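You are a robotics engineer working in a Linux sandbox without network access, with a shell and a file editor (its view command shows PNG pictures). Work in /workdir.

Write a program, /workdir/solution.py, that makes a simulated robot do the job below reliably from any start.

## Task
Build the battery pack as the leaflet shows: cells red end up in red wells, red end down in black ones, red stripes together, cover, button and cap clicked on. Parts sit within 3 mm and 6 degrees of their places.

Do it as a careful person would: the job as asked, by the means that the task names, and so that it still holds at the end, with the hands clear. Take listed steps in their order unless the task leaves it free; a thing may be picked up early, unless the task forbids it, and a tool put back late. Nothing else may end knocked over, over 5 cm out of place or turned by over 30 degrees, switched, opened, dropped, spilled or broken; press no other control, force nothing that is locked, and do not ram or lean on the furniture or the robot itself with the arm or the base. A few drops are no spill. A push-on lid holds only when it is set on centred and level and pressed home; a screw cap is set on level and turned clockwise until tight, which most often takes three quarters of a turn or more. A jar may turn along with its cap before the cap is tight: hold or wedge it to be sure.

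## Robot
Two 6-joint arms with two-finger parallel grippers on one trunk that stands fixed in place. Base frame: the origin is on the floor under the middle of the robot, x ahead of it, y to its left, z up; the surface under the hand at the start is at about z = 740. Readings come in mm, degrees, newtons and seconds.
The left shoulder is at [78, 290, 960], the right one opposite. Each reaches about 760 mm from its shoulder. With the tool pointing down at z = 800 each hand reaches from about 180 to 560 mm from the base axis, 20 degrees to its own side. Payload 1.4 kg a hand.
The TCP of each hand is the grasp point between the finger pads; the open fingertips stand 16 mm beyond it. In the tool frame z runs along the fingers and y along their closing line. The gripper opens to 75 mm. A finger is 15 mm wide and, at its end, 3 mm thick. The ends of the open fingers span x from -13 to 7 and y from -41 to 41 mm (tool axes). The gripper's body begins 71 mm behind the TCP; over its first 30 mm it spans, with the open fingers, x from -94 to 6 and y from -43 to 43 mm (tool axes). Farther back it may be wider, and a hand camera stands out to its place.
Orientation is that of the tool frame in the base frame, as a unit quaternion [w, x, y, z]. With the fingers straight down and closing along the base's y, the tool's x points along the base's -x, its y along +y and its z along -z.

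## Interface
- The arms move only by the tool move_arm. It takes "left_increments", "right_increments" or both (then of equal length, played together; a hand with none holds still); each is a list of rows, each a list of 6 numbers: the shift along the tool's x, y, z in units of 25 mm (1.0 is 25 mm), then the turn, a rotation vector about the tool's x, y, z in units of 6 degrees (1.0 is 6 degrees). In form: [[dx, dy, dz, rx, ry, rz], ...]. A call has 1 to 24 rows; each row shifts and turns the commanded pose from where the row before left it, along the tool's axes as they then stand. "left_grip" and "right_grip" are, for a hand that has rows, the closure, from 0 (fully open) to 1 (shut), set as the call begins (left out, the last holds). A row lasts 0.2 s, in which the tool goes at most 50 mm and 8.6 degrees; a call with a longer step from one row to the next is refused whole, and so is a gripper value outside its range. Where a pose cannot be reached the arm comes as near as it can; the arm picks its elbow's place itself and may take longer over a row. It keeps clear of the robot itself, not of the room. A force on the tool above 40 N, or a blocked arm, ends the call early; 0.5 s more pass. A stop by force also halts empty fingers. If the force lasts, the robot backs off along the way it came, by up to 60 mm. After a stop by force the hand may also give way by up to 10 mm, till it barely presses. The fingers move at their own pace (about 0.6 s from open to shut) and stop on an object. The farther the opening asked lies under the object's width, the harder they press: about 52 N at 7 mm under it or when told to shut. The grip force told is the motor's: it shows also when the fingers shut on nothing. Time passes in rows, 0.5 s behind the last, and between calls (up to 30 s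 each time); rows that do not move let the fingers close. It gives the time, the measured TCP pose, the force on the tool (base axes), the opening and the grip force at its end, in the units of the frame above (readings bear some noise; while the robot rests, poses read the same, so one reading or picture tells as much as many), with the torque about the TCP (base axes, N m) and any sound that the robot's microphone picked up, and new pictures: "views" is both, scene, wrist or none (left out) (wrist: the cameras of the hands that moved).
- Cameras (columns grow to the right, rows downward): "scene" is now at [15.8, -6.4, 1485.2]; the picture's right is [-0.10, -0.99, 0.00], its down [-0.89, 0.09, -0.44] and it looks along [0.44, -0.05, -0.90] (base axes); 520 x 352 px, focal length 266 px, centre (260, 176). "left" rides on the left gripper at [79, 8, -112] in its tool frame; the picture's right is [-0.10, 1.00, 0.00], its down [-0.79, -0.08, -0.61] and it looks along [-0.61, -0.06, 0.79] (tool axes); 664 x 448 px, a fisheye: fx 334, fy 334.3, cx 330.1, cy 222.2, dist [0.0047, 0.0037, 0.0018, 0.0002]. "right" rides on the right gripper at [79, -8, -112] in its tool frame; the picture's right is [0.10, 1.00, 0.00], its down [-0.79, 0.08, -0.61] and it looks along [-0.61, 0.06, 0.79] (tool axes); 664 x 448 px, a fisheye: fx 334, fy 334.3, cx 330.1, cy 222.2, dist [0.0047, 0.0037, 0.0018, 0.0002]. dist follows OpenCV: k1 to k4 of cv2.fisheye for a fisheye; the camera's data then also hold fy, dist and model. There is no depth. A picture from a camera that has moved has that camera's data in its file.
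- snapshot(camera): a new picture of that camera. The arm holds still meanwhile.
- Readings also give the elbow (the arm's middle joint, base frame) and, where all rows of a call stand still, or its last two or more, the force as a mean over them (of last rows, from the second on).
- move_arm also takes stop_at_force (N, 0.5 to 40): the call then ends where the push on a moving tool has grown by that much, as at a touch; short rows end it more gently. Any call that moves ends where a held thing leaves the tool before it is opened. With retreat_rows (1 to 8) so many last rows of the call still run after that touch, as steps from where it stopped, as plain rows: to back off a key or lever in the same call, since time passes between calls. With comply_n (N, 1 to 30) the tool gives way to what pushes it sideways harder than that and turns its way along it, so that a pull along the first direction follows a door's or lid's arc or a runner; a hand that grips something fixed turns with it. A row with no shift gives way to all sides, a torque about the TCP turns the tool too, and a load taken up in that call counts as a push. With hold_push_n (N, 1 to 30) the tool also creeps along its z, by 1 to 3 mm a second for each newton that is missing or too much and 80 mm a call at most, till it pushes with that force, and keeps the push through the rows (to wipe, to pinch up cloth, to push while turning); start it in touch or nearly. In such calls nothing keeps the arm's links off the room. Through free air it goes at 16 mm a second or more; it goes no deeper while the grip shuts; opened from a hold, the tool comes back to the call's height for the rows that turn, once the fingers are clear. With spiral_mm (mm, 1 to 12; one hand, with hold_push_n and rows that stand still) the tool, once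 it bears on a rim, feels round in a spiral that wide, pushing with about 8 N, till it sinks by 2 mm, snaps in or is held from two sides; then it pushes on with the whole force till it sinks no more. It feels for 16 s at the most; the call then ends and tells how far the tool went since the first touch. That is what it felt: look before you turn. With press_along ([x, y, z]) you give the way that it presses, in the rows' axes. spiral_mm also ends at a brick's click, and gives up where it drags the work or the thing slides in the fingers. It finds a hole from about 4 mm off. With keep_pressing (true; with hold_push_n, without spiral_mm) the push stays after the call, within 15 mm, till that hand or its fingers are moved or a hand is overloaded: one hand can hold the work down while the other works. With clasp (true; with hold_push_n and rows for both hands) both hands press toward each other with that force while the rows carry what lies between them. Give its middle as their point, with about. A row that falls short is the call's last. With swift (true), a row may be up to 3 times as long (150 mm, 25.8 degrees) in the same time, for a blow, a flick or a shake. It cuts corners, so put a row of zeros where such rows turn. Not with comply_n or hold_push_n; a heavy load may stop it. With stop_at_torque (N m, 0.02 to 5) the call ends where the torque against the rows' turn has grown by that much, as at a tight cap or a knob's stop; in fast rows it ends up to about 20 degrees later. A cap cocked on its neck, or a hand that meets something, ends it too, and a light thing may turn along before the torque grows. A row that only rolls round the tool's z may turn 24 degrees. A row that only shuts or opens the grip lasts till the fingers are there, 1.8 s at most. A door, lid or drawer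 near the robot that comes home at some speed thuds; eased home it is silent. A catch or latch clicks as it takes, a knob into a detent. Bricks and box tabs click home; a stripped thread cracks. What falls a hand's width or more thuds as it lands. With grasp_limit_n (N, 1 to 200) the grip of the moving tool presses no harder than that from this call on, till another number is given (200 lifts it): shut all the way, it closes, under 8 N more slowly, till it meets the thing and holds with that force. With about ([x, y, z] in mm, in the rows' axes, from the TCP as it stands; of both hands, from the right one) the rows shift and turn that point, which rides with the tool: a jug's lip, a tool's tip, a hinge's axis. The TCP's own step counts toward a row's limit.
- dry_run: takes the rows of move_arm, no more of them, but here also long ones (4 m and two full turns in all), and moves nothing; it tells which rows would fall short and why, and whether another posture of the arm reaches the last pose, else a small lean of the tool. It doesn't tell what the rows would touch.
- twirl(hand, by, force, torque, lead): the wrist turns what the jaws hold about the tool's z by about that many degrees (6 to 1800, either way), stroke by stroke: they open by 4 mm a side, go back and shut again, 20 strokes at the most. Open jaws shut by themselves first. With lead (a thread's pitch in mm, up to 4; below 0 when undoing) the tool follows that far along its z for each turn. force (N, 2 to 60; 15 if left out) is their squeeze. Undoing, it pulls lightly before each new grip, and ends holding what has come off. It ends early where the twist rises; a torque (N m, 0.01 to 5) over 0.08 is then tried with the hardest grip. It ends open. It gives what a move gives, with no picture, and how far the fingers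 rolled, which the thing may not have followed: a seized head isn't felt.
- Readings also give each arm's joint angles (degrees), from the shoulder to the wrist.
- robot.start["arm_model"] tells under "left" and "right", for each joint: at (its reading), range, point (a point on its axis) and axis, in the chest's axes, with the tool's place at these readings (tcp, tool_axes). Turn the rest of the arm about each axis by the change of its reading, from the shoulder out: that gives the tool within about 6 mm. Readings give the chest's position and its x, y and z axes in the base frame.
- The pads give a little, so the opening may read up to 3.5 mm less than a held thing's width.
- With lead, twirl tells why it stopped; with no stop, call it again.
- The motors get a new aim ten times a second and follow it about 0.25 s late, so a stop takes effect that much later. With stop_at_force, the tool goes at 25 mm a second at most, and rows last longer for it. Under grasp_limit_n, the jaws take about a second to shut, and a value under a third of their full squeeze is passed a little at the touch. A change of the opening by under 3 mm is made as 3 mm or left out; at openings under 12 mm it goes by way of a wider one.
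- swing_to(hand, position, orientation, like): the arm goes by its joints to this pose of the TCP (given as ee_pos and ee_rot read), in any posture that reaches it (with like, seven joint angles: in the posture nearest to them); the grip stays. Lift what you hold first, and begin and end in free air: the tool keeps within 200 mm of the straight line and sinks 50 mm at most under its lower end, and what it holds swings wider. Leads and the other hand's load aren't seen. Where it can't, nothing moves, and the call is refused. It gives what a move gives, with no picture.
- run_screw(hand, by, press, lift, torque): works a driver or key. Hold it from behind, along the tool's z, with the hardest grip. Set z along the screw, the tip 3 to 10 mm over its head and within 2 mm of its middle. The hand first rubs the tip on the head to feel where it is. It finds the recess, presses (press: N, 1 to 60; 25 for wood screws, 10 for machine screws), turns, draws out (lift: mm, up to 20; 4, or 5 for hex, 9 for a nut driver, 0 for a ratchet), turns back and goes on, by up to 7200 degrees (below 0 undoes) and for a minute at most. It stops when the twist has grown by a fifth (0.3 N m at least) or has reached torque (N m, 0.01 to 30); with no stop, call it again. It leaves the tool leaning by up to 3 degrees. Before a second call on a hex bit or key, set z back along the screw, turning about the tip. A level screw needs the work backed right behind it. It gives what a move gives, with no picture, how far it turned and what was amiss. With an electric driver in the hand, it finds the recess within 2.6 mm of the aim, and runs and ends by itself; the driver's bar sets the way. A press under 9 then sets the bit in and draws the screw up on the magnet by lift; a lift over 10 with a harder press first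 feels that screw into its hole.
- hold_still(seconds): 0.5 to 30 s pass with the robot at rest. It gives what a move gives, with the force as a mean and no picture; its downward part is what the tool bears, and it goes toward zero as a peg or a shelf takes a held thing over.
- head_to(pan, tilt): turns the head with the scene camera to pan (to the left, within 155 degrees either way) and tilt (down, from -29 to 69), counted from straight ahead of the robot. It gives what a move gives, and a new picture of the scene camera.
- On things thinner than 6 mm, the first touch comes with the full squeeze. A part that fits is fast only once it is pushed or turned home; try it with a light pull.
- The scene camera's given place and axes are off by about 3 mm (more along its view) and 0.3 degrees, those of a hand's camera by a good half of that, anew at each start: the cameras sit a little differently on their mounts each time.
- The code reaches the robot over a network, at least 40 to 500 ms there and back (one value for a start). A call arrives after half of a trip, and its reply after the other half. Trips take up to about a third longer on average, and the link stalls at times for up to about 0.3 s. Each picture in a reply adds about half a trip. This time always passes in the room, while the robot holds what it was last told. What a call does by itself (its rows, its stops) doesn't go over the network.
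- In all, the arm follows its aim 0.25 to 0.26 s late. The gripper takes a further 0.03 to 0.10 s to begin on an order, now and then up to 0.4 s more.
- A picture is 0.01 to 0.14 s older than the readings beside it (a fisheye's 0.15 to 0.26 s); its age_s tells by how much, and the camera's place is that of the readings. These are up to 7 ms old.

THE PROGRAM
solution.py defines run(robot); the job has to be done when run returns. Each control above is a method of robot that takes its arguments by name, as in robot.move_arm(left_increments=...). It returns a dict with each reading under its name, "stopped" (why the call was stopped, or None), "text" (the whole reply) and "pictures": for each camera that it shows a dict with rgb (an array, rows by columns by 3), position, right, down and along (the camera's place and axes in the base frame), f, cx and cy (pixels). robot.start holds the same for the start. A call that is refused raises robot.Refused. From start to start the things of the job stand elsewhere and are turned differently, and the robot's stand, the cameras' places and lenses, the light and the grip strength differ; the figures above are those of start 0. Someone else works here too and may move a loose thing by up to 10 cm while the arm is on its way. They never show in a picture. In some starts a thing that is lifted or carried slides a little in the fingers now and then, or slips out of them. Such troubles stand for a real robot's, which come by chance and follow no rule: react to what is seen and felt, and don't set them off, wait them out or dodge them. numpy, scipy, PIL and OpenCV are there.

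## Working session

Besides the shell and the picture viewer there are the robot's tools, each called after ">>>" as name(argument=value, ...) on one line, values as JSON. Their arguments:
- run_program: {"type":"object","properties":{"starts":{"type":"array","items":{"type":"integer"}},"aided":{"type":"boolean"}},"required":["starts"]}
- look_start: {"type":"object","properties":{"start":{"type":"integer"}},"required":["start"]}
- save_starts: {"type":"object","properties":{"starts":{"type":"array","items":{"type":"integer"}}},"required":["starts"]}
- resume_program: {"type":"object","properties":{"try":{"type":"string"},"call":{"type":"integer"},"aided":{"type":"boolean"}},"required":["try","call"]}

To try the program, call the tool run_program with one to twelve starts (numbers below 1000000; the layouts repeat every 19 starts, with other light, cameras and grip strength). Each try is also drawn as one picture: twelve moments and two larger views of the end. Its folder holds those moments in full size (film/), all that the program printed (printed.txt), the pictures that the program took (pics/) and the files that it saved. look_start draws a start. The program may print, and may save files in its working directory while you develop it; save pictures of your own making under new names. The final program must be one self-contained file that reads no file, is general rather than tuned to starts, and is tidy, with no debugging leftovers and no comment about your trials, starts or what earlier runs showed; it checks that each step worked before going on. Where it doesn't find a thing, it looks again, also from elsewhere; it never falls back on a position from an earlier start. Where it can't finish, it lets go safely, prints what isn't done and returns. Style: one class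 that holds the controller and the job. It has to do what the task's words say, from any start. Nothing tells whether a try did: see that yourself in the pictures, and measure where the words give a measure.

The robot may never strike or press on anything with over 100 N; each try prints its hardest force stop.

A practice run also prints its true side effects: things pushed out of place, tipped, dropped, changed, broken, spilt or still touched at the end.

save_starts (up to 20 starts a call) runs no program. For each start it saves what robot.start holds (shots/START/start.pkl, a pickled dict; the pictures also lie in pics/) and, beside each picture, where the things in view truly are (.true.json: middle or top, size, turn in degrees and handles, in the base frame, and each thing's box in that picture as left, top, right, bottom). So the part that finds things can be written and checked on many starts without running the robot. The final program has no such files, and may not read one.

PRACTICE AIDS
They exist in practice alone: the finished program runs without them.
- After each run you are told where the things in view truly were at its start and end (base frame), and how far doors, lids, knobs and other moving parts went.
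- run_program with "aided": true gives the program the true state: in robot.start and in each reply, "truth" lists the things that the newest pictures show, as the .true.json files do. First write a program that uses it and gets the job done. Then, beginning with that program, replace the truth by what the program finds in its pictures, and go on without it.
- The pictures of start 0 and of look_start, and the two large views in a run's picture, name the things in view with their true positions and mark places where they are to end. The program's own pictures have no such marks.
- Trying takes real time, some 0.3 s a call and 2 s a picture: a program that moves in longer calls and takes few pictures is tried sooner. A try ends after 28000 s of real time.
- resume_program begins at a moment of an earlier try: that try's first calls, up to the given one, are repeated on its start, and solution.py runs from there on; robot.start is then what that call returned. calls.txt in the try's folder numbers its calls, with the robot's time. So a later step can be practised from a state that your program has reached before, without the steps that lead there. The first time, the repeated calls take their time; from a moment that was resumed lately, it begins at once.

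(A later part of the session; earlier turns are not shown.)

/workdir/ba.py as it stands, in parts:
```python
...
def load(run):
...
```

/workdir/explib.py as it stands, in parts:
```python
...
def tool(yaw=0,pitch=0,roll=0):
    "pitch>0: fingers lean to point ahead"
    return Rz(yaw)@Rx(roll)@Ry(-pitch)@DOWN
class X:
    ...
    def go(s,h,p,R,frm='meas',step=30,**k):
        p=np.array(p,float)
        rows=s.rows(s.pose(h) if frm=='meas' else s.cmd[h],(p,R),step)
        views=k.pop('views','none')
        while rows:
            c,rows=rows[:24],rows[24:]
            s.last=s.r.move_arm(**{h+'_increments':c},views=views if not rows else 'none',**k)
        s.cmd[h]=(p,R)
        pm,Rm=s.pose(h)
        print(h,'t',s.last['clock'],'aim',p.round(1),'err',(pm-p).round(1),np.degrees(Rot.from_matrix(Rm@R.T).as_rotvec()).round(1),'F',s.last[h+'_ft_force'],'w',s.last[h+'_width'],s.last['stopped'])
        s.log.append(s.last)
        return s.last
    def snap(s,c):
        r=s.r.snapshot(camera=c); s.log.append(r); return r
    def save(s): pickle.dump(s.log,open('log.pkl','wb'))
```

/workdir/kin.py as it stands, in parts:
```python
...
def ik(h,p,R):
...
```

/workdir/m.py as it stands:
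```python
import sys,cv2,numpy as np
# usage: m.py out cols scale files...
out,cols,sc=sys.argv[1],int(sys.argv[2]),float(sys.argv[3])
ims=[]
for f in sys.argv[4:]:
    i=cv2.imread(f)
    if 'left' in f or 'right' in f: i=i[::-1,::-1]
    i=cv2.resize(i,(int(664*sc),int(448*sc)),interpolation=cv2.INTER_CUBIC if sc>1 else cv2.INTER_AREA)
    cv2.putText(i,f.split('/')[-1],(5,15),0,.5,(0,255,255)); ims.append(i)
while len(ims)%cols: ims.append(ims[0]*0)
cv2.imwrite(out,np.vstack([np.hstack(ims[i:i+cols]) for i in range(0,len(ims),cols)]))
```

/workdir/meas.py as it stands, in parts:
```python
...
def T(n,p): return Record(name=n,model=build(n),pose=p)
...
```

View /workdir/v/a.png

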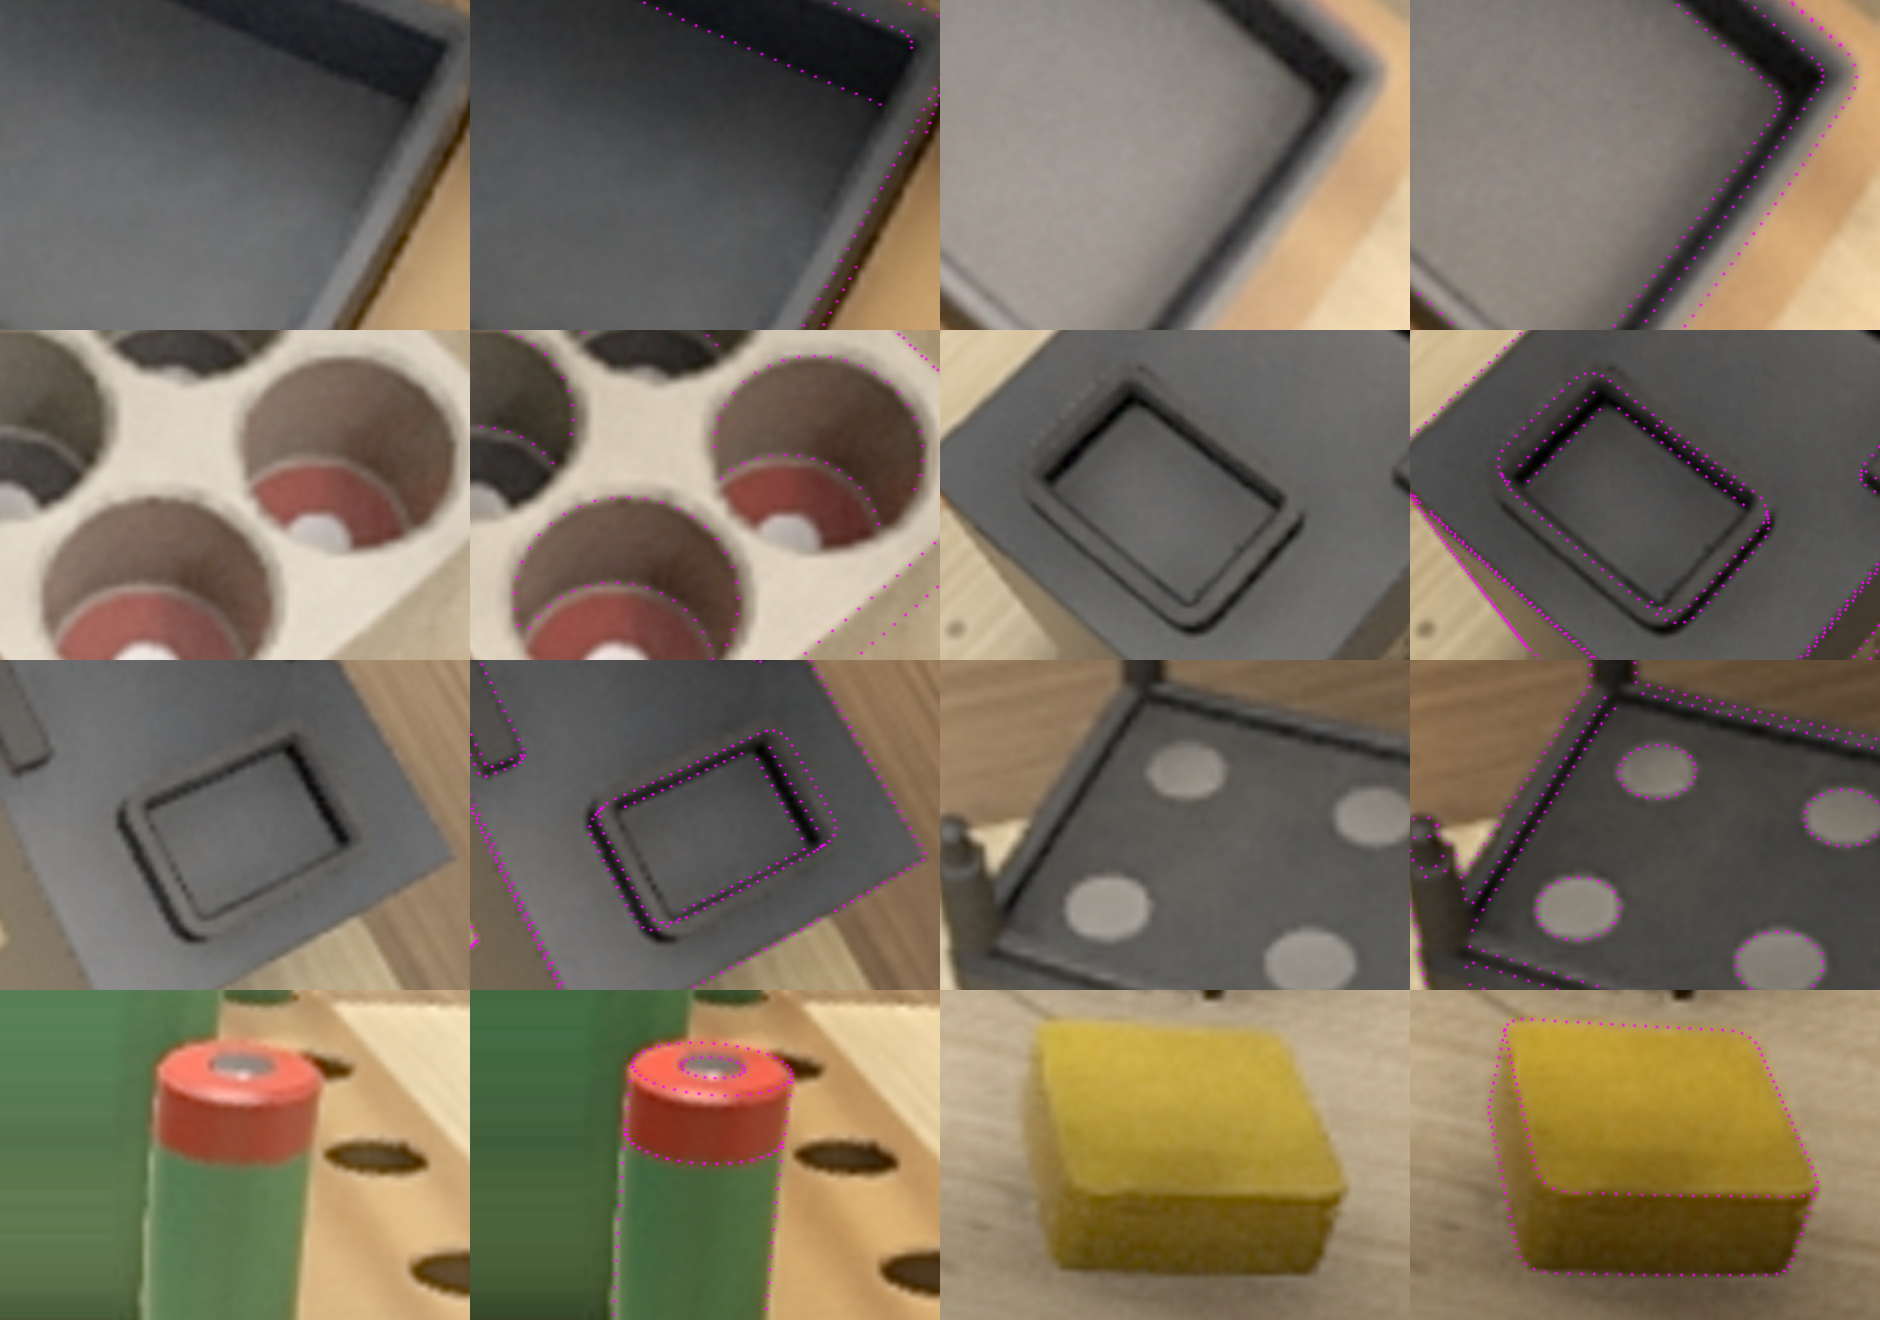

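```bash
cd /workdir; python3 - <<'E'
import json
D=json.load(open('dims.json')); D['cover'].update(kx=43,kl=23,kw=31,kh=5,il=17,iw=25); json.dump(D,open('dims.json','w'))
E
python3 joint.py x 2 2 | grep -E "^(cover)"
cat kin.py explib.py > solution.py; cat >> solution.py <<'E'
def run(robot):
    x=X(robot)
    import builtins; builtins_print=print
    def go(h,p,R,**k): x.go(h,p,R,frm='cmd',**k)
    def both(): x.snap('left'); x.snap('right')
    go('left',[330,150,900],tool(0,0)); go('right',[330,-150,900],tool(0,0))
    for g in (0,.25,.5,.76,.9,1):
        x.last=robot.move_arm(left_increments=[[0]*6]*5,right_increments=[[0]*6]*5,left_grip=g,right_grip=g,views='wrist'); x.log.append(x.last)
    go('left',[330,150,900],tool(0,0),left_grip=0.5)
    go('right',[330,-20,880],tool(70,15),right_grip=0.0)
    for yaw in (-85,-45,0,45,85):
        go('left',[370,110,860],tool(yaw,0)); both()
    go('left',[370,110,860],tool(0,0),left_grip=1); both()
    go('left',[370,200,950],tool(0,0),left_grip=0)
    go('right',[300,-250,950],tool(0,0))
    steps=[]
    for h,p,R in (('left',[400,90,860],tool(-60,0)),('right',[500,-100,900],tool(80,10))):
        go(h,p,R)
        for ax in range(3):
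            for d in [1]*6+[-1]*10+[3,3,-3,3,-3,-3,10,-10]:
                e=np.zeros(3);e[ax]=d
                x.last=robot.move_arm(**{h+'_increments':[[*map(float,R.T@e/25),0,0,0]]}); x.cmd[h]=(x.cmd[h][0]+e,R)
                steps.append((h,x.cmd[h],{k:v for k,v in x.last.items() if k!='truth'}))
        go(h,[300,300 if h=='left' else -300,950],tool())
    pickle.dump(steps,open('steps.pkl','wb'))
    x.save()
E
sed -i 's/^        print(h,/        if 0: print(h,/' solution.py
```

```text
cover L=120.1 W=57.1 H=80.9 r=4.1 tl=120.0 tw=56.7 wx=-11.2 wl=29.1 ww=28.9 ax=-17.1 al=77.4 ay=23.0 aw=5.8 ah=4.6 kx=42.4 kl=21.6 kw=30.9 kh=5.0 il=17.1 iw=24.7 sx=-50.1 sl=12.3 sz=39.1 sh=78.4 lx=8.0 ll=62.1 lz=41.6 lh=15.3
```

>>> run_program(starts=[8])

```text
start 8: the program ran to its end; ended at 164 s after 178 calls; force stops 0; side effects: none; picture: runs/005_start8/film.png
truly, at the start (base frame, mm): cell cradle middle [444.0, 280.0, 764.0], turned -60.0 degrees; lithium cell middle [284.0, 184.0, 784.0], turned -90.0 degrees; lithium cell middle [338.0, 184.0, 784.0], turned -90.0 degrees; lithium cell middle [284.0, 234.0, 784.0], turned -90.0 degrees; lithium cell middle [338.0, 234.0, 784.0], turned -90.0 degrees; lithium cell middle [284.0, 284.0, 784.0], turned -90.0 degrees; lithium cell middle [338.0, 284.0, 784.0], turned -90.0 degrees; lithium cell middle [284.0, 334.0, 784.0], turned -90.0 degrees; lithium cell middle [338.0, 334.0, 784.0], turned -90.0 degrees; lithium cell middle [287.0, 483.0, 772.0], turned -123.0 degrees; lithium cell middle [338.0, 384.0, 784.0], turned -90.0 degrees; contact carrier middle [271.0, -389.0, 761.0], turned -9.0 degrees; narrow bus bar middle [438.0, -140.0, 759.0], turned -150.0 degrees; wide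 bus bar middle [347.0, -258.0, 759.0], turned 102.0 degrees; wide bus bar middle [256.0, -275.0, 759.0], turned -149.0 degrees; circuit board middle [271.0, -121.0, 770.0], turned -90.0 degrees
truly, at the end (base frame, mm): cell cradle middle [444.0, 280.0, 764.0], turned -60.0 degrees; lithium cell middle [284.0, 184.0, 784.0], turned -90.0 degrees; lithium cell middle [338.0, 184.0, 784.0], turned -90.0 degrees; lithium cell middle [284.0, 234.0, 784.0], turned -90.0 degrees; lithium cell middle [338.0, 234.0, 784.0], turned -90.0 degrees; lithium cell middle [284.0, 284.0, 784.0], turned -90.0 degrees; lithium cell middle [338.0, 284.0, 784.0], turned -90.0 degrees; lithium cell middle [284.0, 334.0, 784.0], turned -90.0 degrees; lithium cell middle [338.0, 334.0, 784.0], turned -90.0 degrees; lithium cell middle [287.0, 483.0, 772.0], turned -123.0 degrees; lithium cell middle [338.0, 384.0, 784.0], turned -90.0 degrees; contact carrier middle [271.0, -389.0, 761.0], turned -9.0 degrees; narrow bus bar middle [438.0, -140.0, 759.0], turned -150.0 degrees; wide bus bar middle [347.0, -258.0, 759.0], turned 102.0 degrees; wide bus bar middle [256.0, -275.0, 759.0], turned -149.0 degrees; circuit board middle [271.0, -121.0, 770.0], turned -90.0 degrees
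```

```bash
cd /workdir; cat > st.py <<'E'
import pickle,numpy as np
from kin import *
np.set_printoptions(suppress=True,precision=2,linewidth=200)
S=pickle.load(open('runs/005_start8/steps.pkl','rb'))
for k in (0,48,72,96):
    p0=S[k][1][0]
    for h,(p,R),r in S[k:k+24:1]:
        q=np.delete(r[h+'_joint angles'],2)
        print(h[0],(p-p0).round(),np.array(r[h+'_ee_pos'])-p,(q-ik(h,p,R)).round(1),r[h+'_ft_force']) if k in(0,96) else None
E
python3 st.py; F=($(ls runs/005_start8/pics/*right.png));G=($(ls runs/005_start8/pics/*left.png)); python3 m.py v/a.png 3 .9 ${F[@]:7:6} ${G[3]} ${G[4]} ${G[6]}
```

```text
l [0. 0. 0.] [-20.8  28.2  22.8] [-2.7 -8.3  8.3  0.  -0.1  6.9] [-3.2, 3.3, -1.2]
l [1. 0. 0.] [-20.8  28.2  23. ] [-2.7 -8.4  8.4 -0.1 -0.1  6.9] [-1.2, 1.0, -1.1]
l [2. 0. 0.] [-20.1  28.4  22.8] [-2.7 -8.3  8.4 -0.3 -0.1  6.9] [-1.8, 0.2, 0.1]
l [3. 0. 0.] [-19.9  28.   22.3] [-2.6 -8.3  8.4 -0.4 -0.1  6.9] [-0.9, -0.1, 0.2]
l [4. 0. 0.] [-20.   28.3  22.1] [-2.7 -8.4  8.7 -0.5 -0.1  6.8] [-1.7, 0.5, -0.4]
l [5. 0. 0.] [-19.9  28.3  23.2] [-2.7 -8.5  8.6 -0.5 -0.1  6.8] [-2.1, 0.6, 0.7]
l [4. 0. 0.] [-18.9  27.9  23.2] [-2.7 -8.3  8.3 -0.4 -0.1  6.7] [-1.1, 0.1, 0.1]
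l [3. 0. 0.] [-18.   27.6  23. ] [-2.7 -8.1  7.9 -0.3 -0.1  6.7] [0.1, -0.3, -0.2]
l [2. 0. 0.] [-18.3  27.6  22.3] [-2.7 -7.9  7.9 -0.2 -0.1  6.6] [1.5, -1.2, 0.9]
l [1. 0. 0.] [-18.3  28.3  21.7] [-2.8 -7.8  7.7 -0.  -0.1  6.5] [2.7, -1.9, 0.7]
l [0. 0. 0.] [-18.1  28.4  21.1] [-2.8 -7.6  7.5  0.1 -0.1  6.4] [0.9, -0.6, 0.5]
l [-1.  0.  0.] [-18.7  28.6  20.4] [-2.8 -7.5  7.5  0.2 -0.1  6.5] [1.5, -0.1, -0.2]
l [-2.  0.  0.] [-18.7  28.7  20.5] [-2.8 -7.4  7.5  0.3 -0.1  6.4] [1.7, -1.2, -0.3]
l [-3.  0.  0.] [-19.   28.2  20.1] [-2.7 -7.4  7.6  0.1 -0.1  6.5] [2.8, -0.4, 0.3]
l [-4.  0.  0.] [-18.8  27.2  20.5] [-2.6 -7.3  7.3  0.4 -0.1  6.7] [2.0, -1.8, 0.1]
l [-5.  0.  0.] [-19.1  28.   19.8] [-2.7 -7.4  7.5  0.1 -0.1  6.5] [1.8, -0.6, 0.2]
l [-2.  0.  0.] [-20.8  28.3  20.4] [-2.6 -8.   8.3 -0.2 -0.1  6.7] [0.0, 0.6, -0.6]
l [1. 0. 0.] [-19.9  27.1  22.3] [-2.6 -8.3  8.4 -0.5 -0.1  6.9] [-0.5, 1.4, -0.3]
l [-2.  0.  0.] [-18.   25.6  22.4] [-2.5 -7.8  7.5 -0.1 -0.1  6.7] [4.3, -1.9, -0.1]
l [1. 0. 0.] [-20.4  27.3  22.4] [-2.5 -8.3  8.3 -0.3 -0.1  6.9] [-1.7, 0.8, -0.2]
l [-2.  0.  0.] [-18.2  27.3  21.7] [-2.7 -7.7  7.6  0.  -0.1  6.7] [1.2, -0.3, 0.4]
l [-5.  0.  0.] [-19.7  27.7  19.5] [-2.6 -7.3  7.4  0.3 -0.1  6.7] [-1.7, 1.5, -0.1]
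l [5. 0. 0.] [-19.6  27.2  23.3] [-2.6 -8.4  8.5 -0.6 -0.1  6.7] [-4.4, 1.8, -1.0]
l [-5.  0.  0.] [-19.   28.4  18.8] [-2.7 -7.1  7.4  0.2 -0.1  6.7] [2.5, -1.8, -0.6]
r [0. 0. 0.] [-0.3 -2.  -4.6] [-0.1  0.3  0.4 -0.2  0.2 -0.1] [-0.6, -0.1, -0.7]
r [0. 1. 0.] [ 0.6 -2.  -2.5] [-0.2  0.2  0.2 -0.1  0.1 -0.2] [-0.4, -0.7, -1.0]
r [0. 2. 0.] [-0.1 -1.7 -2.6] [-0.2  0.   0.5 -0.2  0.1 -0.1] [-5.9, -4.0, -3.3]
r [0. 3. 0.] [ 0.7 -1.5 -0.1] [-0.2 -0.2  0.2 -0.1  0.1 -0.1] [-0.7, -0.9, 0.4]
r [0. 4. 0.] [ 0.  -1.7 -0.1] [-0.1 -0.3  0.5 -0.3  0.1 -0.1] [0.3, -0.6, -0.5]
r [0. 5. 0.] [ 0.5 -1.2  2.2] [-0.1 -0.3  0.2 -0.   0.1  0. ] [-2.8, -1.6, 0.0]
r [0. 4. 0.] [ 0.7 -0.4  1.4] [-0.1 -0.2  0.  -0.1  0.1  0.1] [0.6, 0.4, 0.2]
r [0. 3. 0.] [0.3 0.  0.8] [ 0.  -0.1 -0.2  0.   0.1  0.1] [0.3, 0.8, 0.2]
r [0. 2. 0.] [-0.6 -0.2 -1.8] [ 0.   0.1  0.1 -0.   0.1  0.2] [-1.5, -1.4, -0.4]
r [0. 1. 0.] [-0.3 -0.5 -1.4] [-0.1  0.1  0.1 -0.1  0.1  0.2] [7.4, 3.6, 1.1]
r [0. 0. 0.] [-0.4  1.  -2.1] [ 0.2  0.4 -0.3  0.   0.2  0.4] [0.9, 0.5, 0.6]
r [ 0. -1.  0.] [-0.8  0.7 -2.6] [ 0.2  0.3 -0.1 -0.   0.2  0.3] [2.3, 1.5, 0.2]
r [ 0. -2.  0.] [-0.4  1.  -2.6] [ 0.2  0.5 -0.4  0.2  0.2  0.3] [0.2, 0.8, 0.0]
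r [ 0. -3.  0.] [-0.4  0.2 -2.7] [ 0.1  0.4 -0.1  0.1  0.2  0.3] [3.0, 1.4, 0.5]
r [ 0. -4.  0.] [-0.5  1.2 -2.9] [ 0.2  0.5 -0.4  0.2  0.2  0.4] [2.3, 0.4, -0.6]
r [ 0. -5.  0.] [-0.6  0.6 -2.8] [ 0.2  0.6 -0.5  0.3  0.2  0.4] [2.0, 1.7, 0.3]
r [ 0. -2.  0.] [-0.8 -1.3 -2.1] [-0.   0.2  0.1  0.2  0.2  0. ] [-0.5, -0.1, -1.2]
r [0. 1. 0.] [ 0.5 -1.7  1. ] [-0.2 -0.3  0.3 -0.1  0.1 -0.1] [-0.9, -2.0, -0.6]
r [ 0. -2.  0.] [ 0.5 -1.1 -0.7] [-0.1  0.1 -0.2  0.1  0.2  0.1] [-3.7, -0.6, -0.4]
r [0. 1. 0.] [-0.2 -2.1 -0.1] [-0.2 -0.3  0.6 -0.2  0.1 -0.1] [-1.8, -0.6, -0.3]
r [ 0. -2.  0.] [ 0.4 -0.3 -0.7] [-0.   0.1 -0.2  0.1  0.2  0.2] [1.1, 0.7, 0.4]
r [ 0. -5.  0.] [-1.  0. -3.] [ 0.2  0.4 -0.1  0.2  0.2  0.3] [2.3, 2.1, 0.6]
r [0. 5. 0.] [ 2.  -2.4  3.9] [-0.3 -0.7  0.4 -0.2  0.2 -0.1] [-3.4, -2.0, -0.3]
r [ 0. -5.  0.] [-2.1 -0.1 -4.9] [ 0.2  0.3  0.4 -0.1  0.2  0.2] [3.6, 1.6, 0.3]
```

View /workdir/v/a.png

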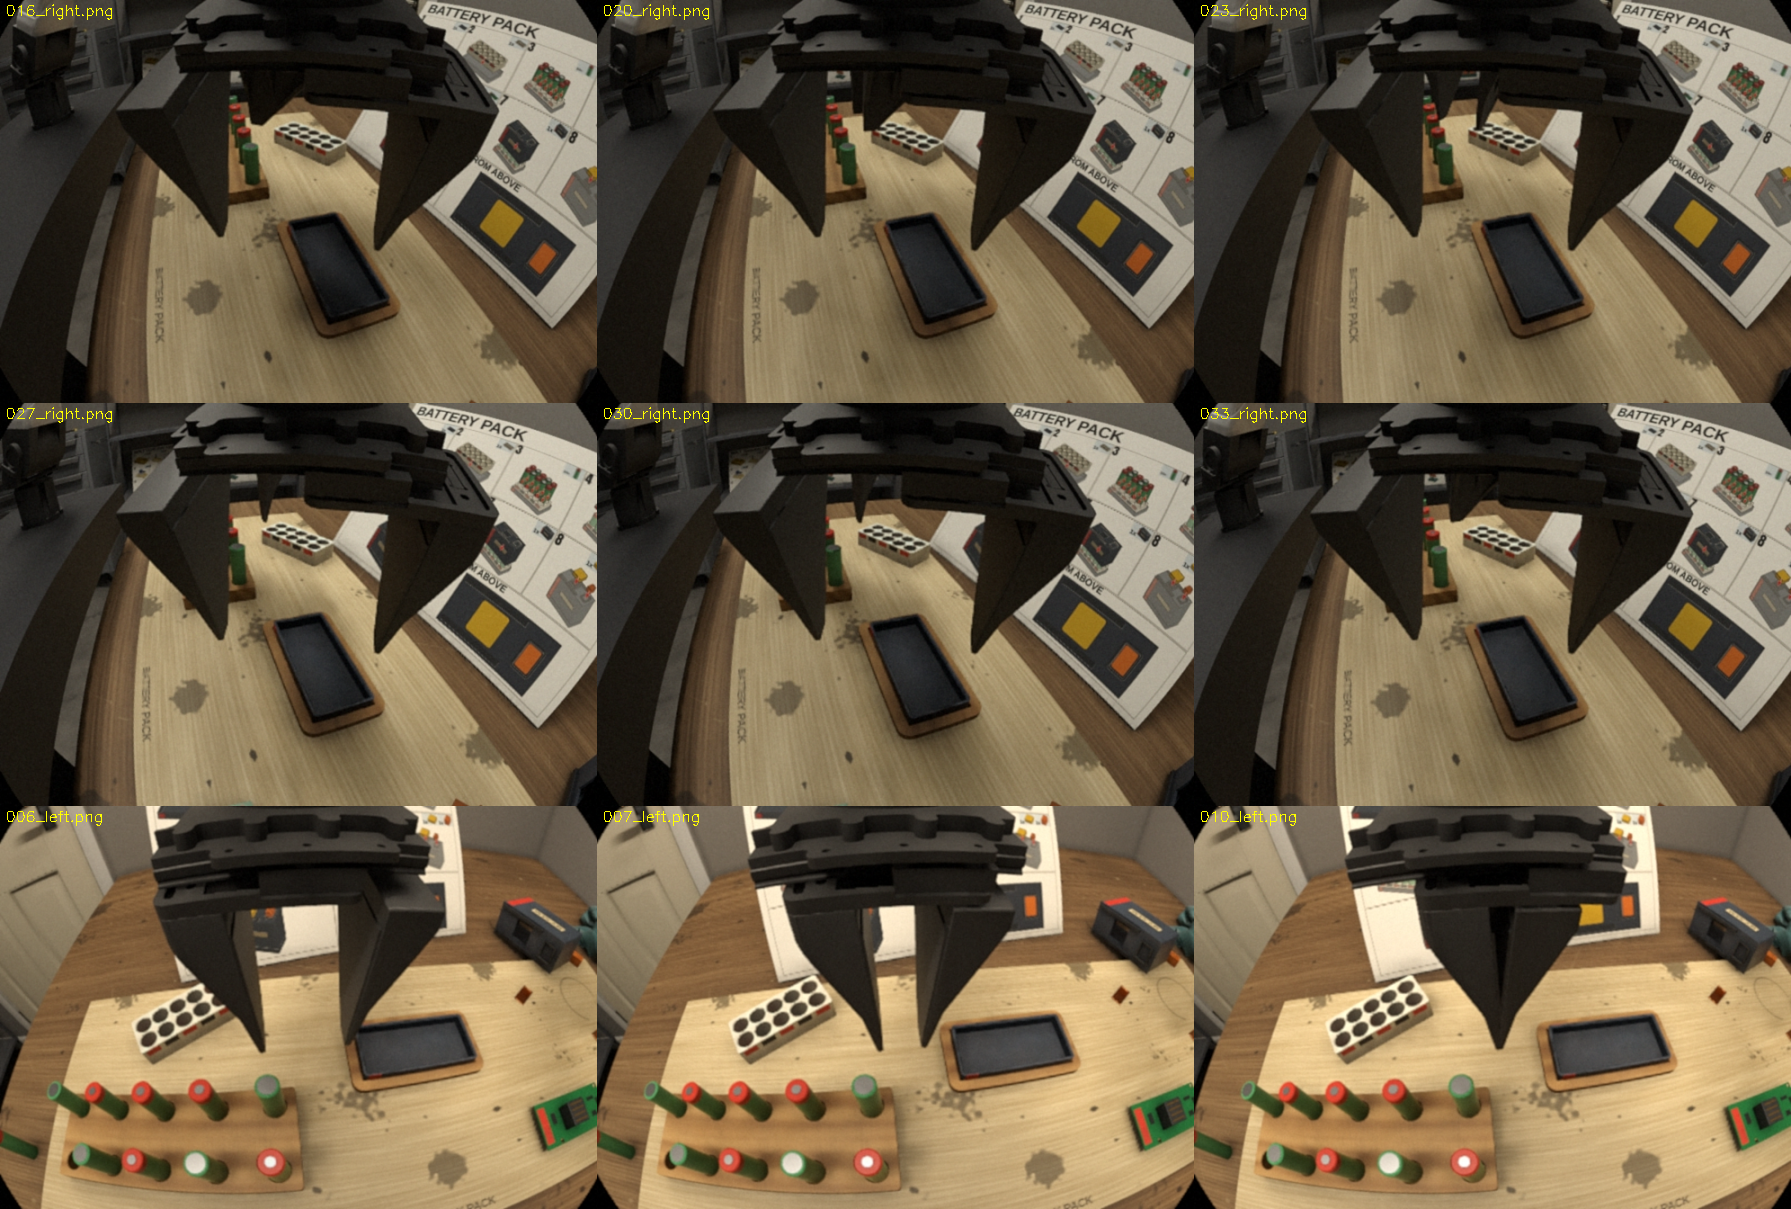

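```bash
cd /workdir && ls -la . src runs && wc -l *.py src/*.py
```

```text
.:
total 243016
drwxr-xr-x  8 agent agent     4096 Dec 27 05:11 .
drwxr-xr-x 22 root  root      4096 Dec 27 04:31 ..
-rw-r--r--  1 agent agent 39313376 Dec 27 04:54 004_start12_V.pkl
-rw-r--r--  1 agent agent 39313410 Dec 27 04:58 004_start12_W.pkl
-rw-r--r--  1 agent agent 44674250 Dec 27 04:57 004_start5_V.pkl
-rw-r--r--  1 agent agent 44674284 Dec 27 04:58 004_start5_W.pkl
-rw-r--r--  1 agent agent 80755385 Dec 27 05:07 W.pkl
-rw-r--r--  1 agent agent     5692 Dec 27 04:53 ba.py
-rw-r--r--  1 agent agent      650 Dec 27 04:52 crop.py
-rw-r--r--  1 agent agent     2046 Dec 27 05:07 dims.json
-rw-r--r--  1 agent agent     5087 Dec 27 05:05 dims.py
-rw-r--r--  1 agent agent     2204 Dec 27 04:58 em.py
-rw-r--r--  1 agent agent     1999 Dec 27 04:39 explib.py
-rw-r--r--  1 agent agent     4653 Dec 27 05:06 joint.py
-rw-r--r--  1 agent agent     1664 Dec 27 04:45 kin.py
-rw-r--r--  1 agent agent      534 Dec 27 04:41 m.py
-rw-r--r--  1 agent agent     2395 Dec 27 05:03 meas.py
drwxr-xr-x  2 agent agent     4096 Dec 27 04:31 pics
-rw-r--r--  1 agent agent     1494 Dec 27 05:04 rect.py
drwxr-xr-x  7 agent agent     4096 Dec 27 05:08 runs
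drwxr-xr-x 21 agent agent     4096 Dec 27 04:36 shots
-rw-r--r--  1 agent agent     5015 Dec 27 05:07 solution.py
drwxr-xr-x  2 agent agent     4096 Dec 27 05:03 src
-rw-r--r--  1 agent agent      404 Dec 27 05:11 st.py
drwxr-xr-x  3 agent agent     4096 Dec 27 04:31 start0
-rw-r--r--  1 agent agent      938 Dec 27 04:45 top.py
drwxr-xr-x  2 agent agent     4096 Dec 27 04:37 v

runs:
total 28
drwxr-xr-x 7 agent agent 4096 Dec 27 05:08 .
drwxr-xr-x 8 agent agent 4096 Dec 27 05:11 ..
drwxr-xr-x 3 agent agent 4096 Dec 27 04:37 002_start1
drwxr-xr-x 4 agent agent 4096 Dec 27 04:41 003_start10
drwxr-xr-x 4 agent agent 4096 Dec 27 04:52 004_start12
drwxr-xr-x 4 agent agent 4096 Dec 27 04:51 004_start5
drwxr-xr-x 4 agent agent 4096 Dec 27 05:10 005_start8

src:
total 32
drwxr-xr-x 2 agent agent  4096 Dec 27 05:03 .
drwxr-xr-x 8 agent agent  4096 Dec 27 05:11 ..
-rw-r--r-- 1 agent agent  1915 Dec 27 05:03 a_geom.py
-rw-r--r-- 1 agent agent  6405 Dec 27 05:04 b_solid.py
-rw-r--r-- 1 agent agent 11085 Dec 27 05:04 d_vision.py
   95 ba.py
   12 crop.py
   55 dims.py
   34 em.py
   40 explib.py
   74 joint.py
   31 kin.py
   11 m.py
   32 meas.py
   20 rect.py
   97 solution.py
    9 st.py
   11 top.py
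   70 src/a_geom.py
  122 src/b_solid.py
  204 src/d_vision.py
  917 total
```

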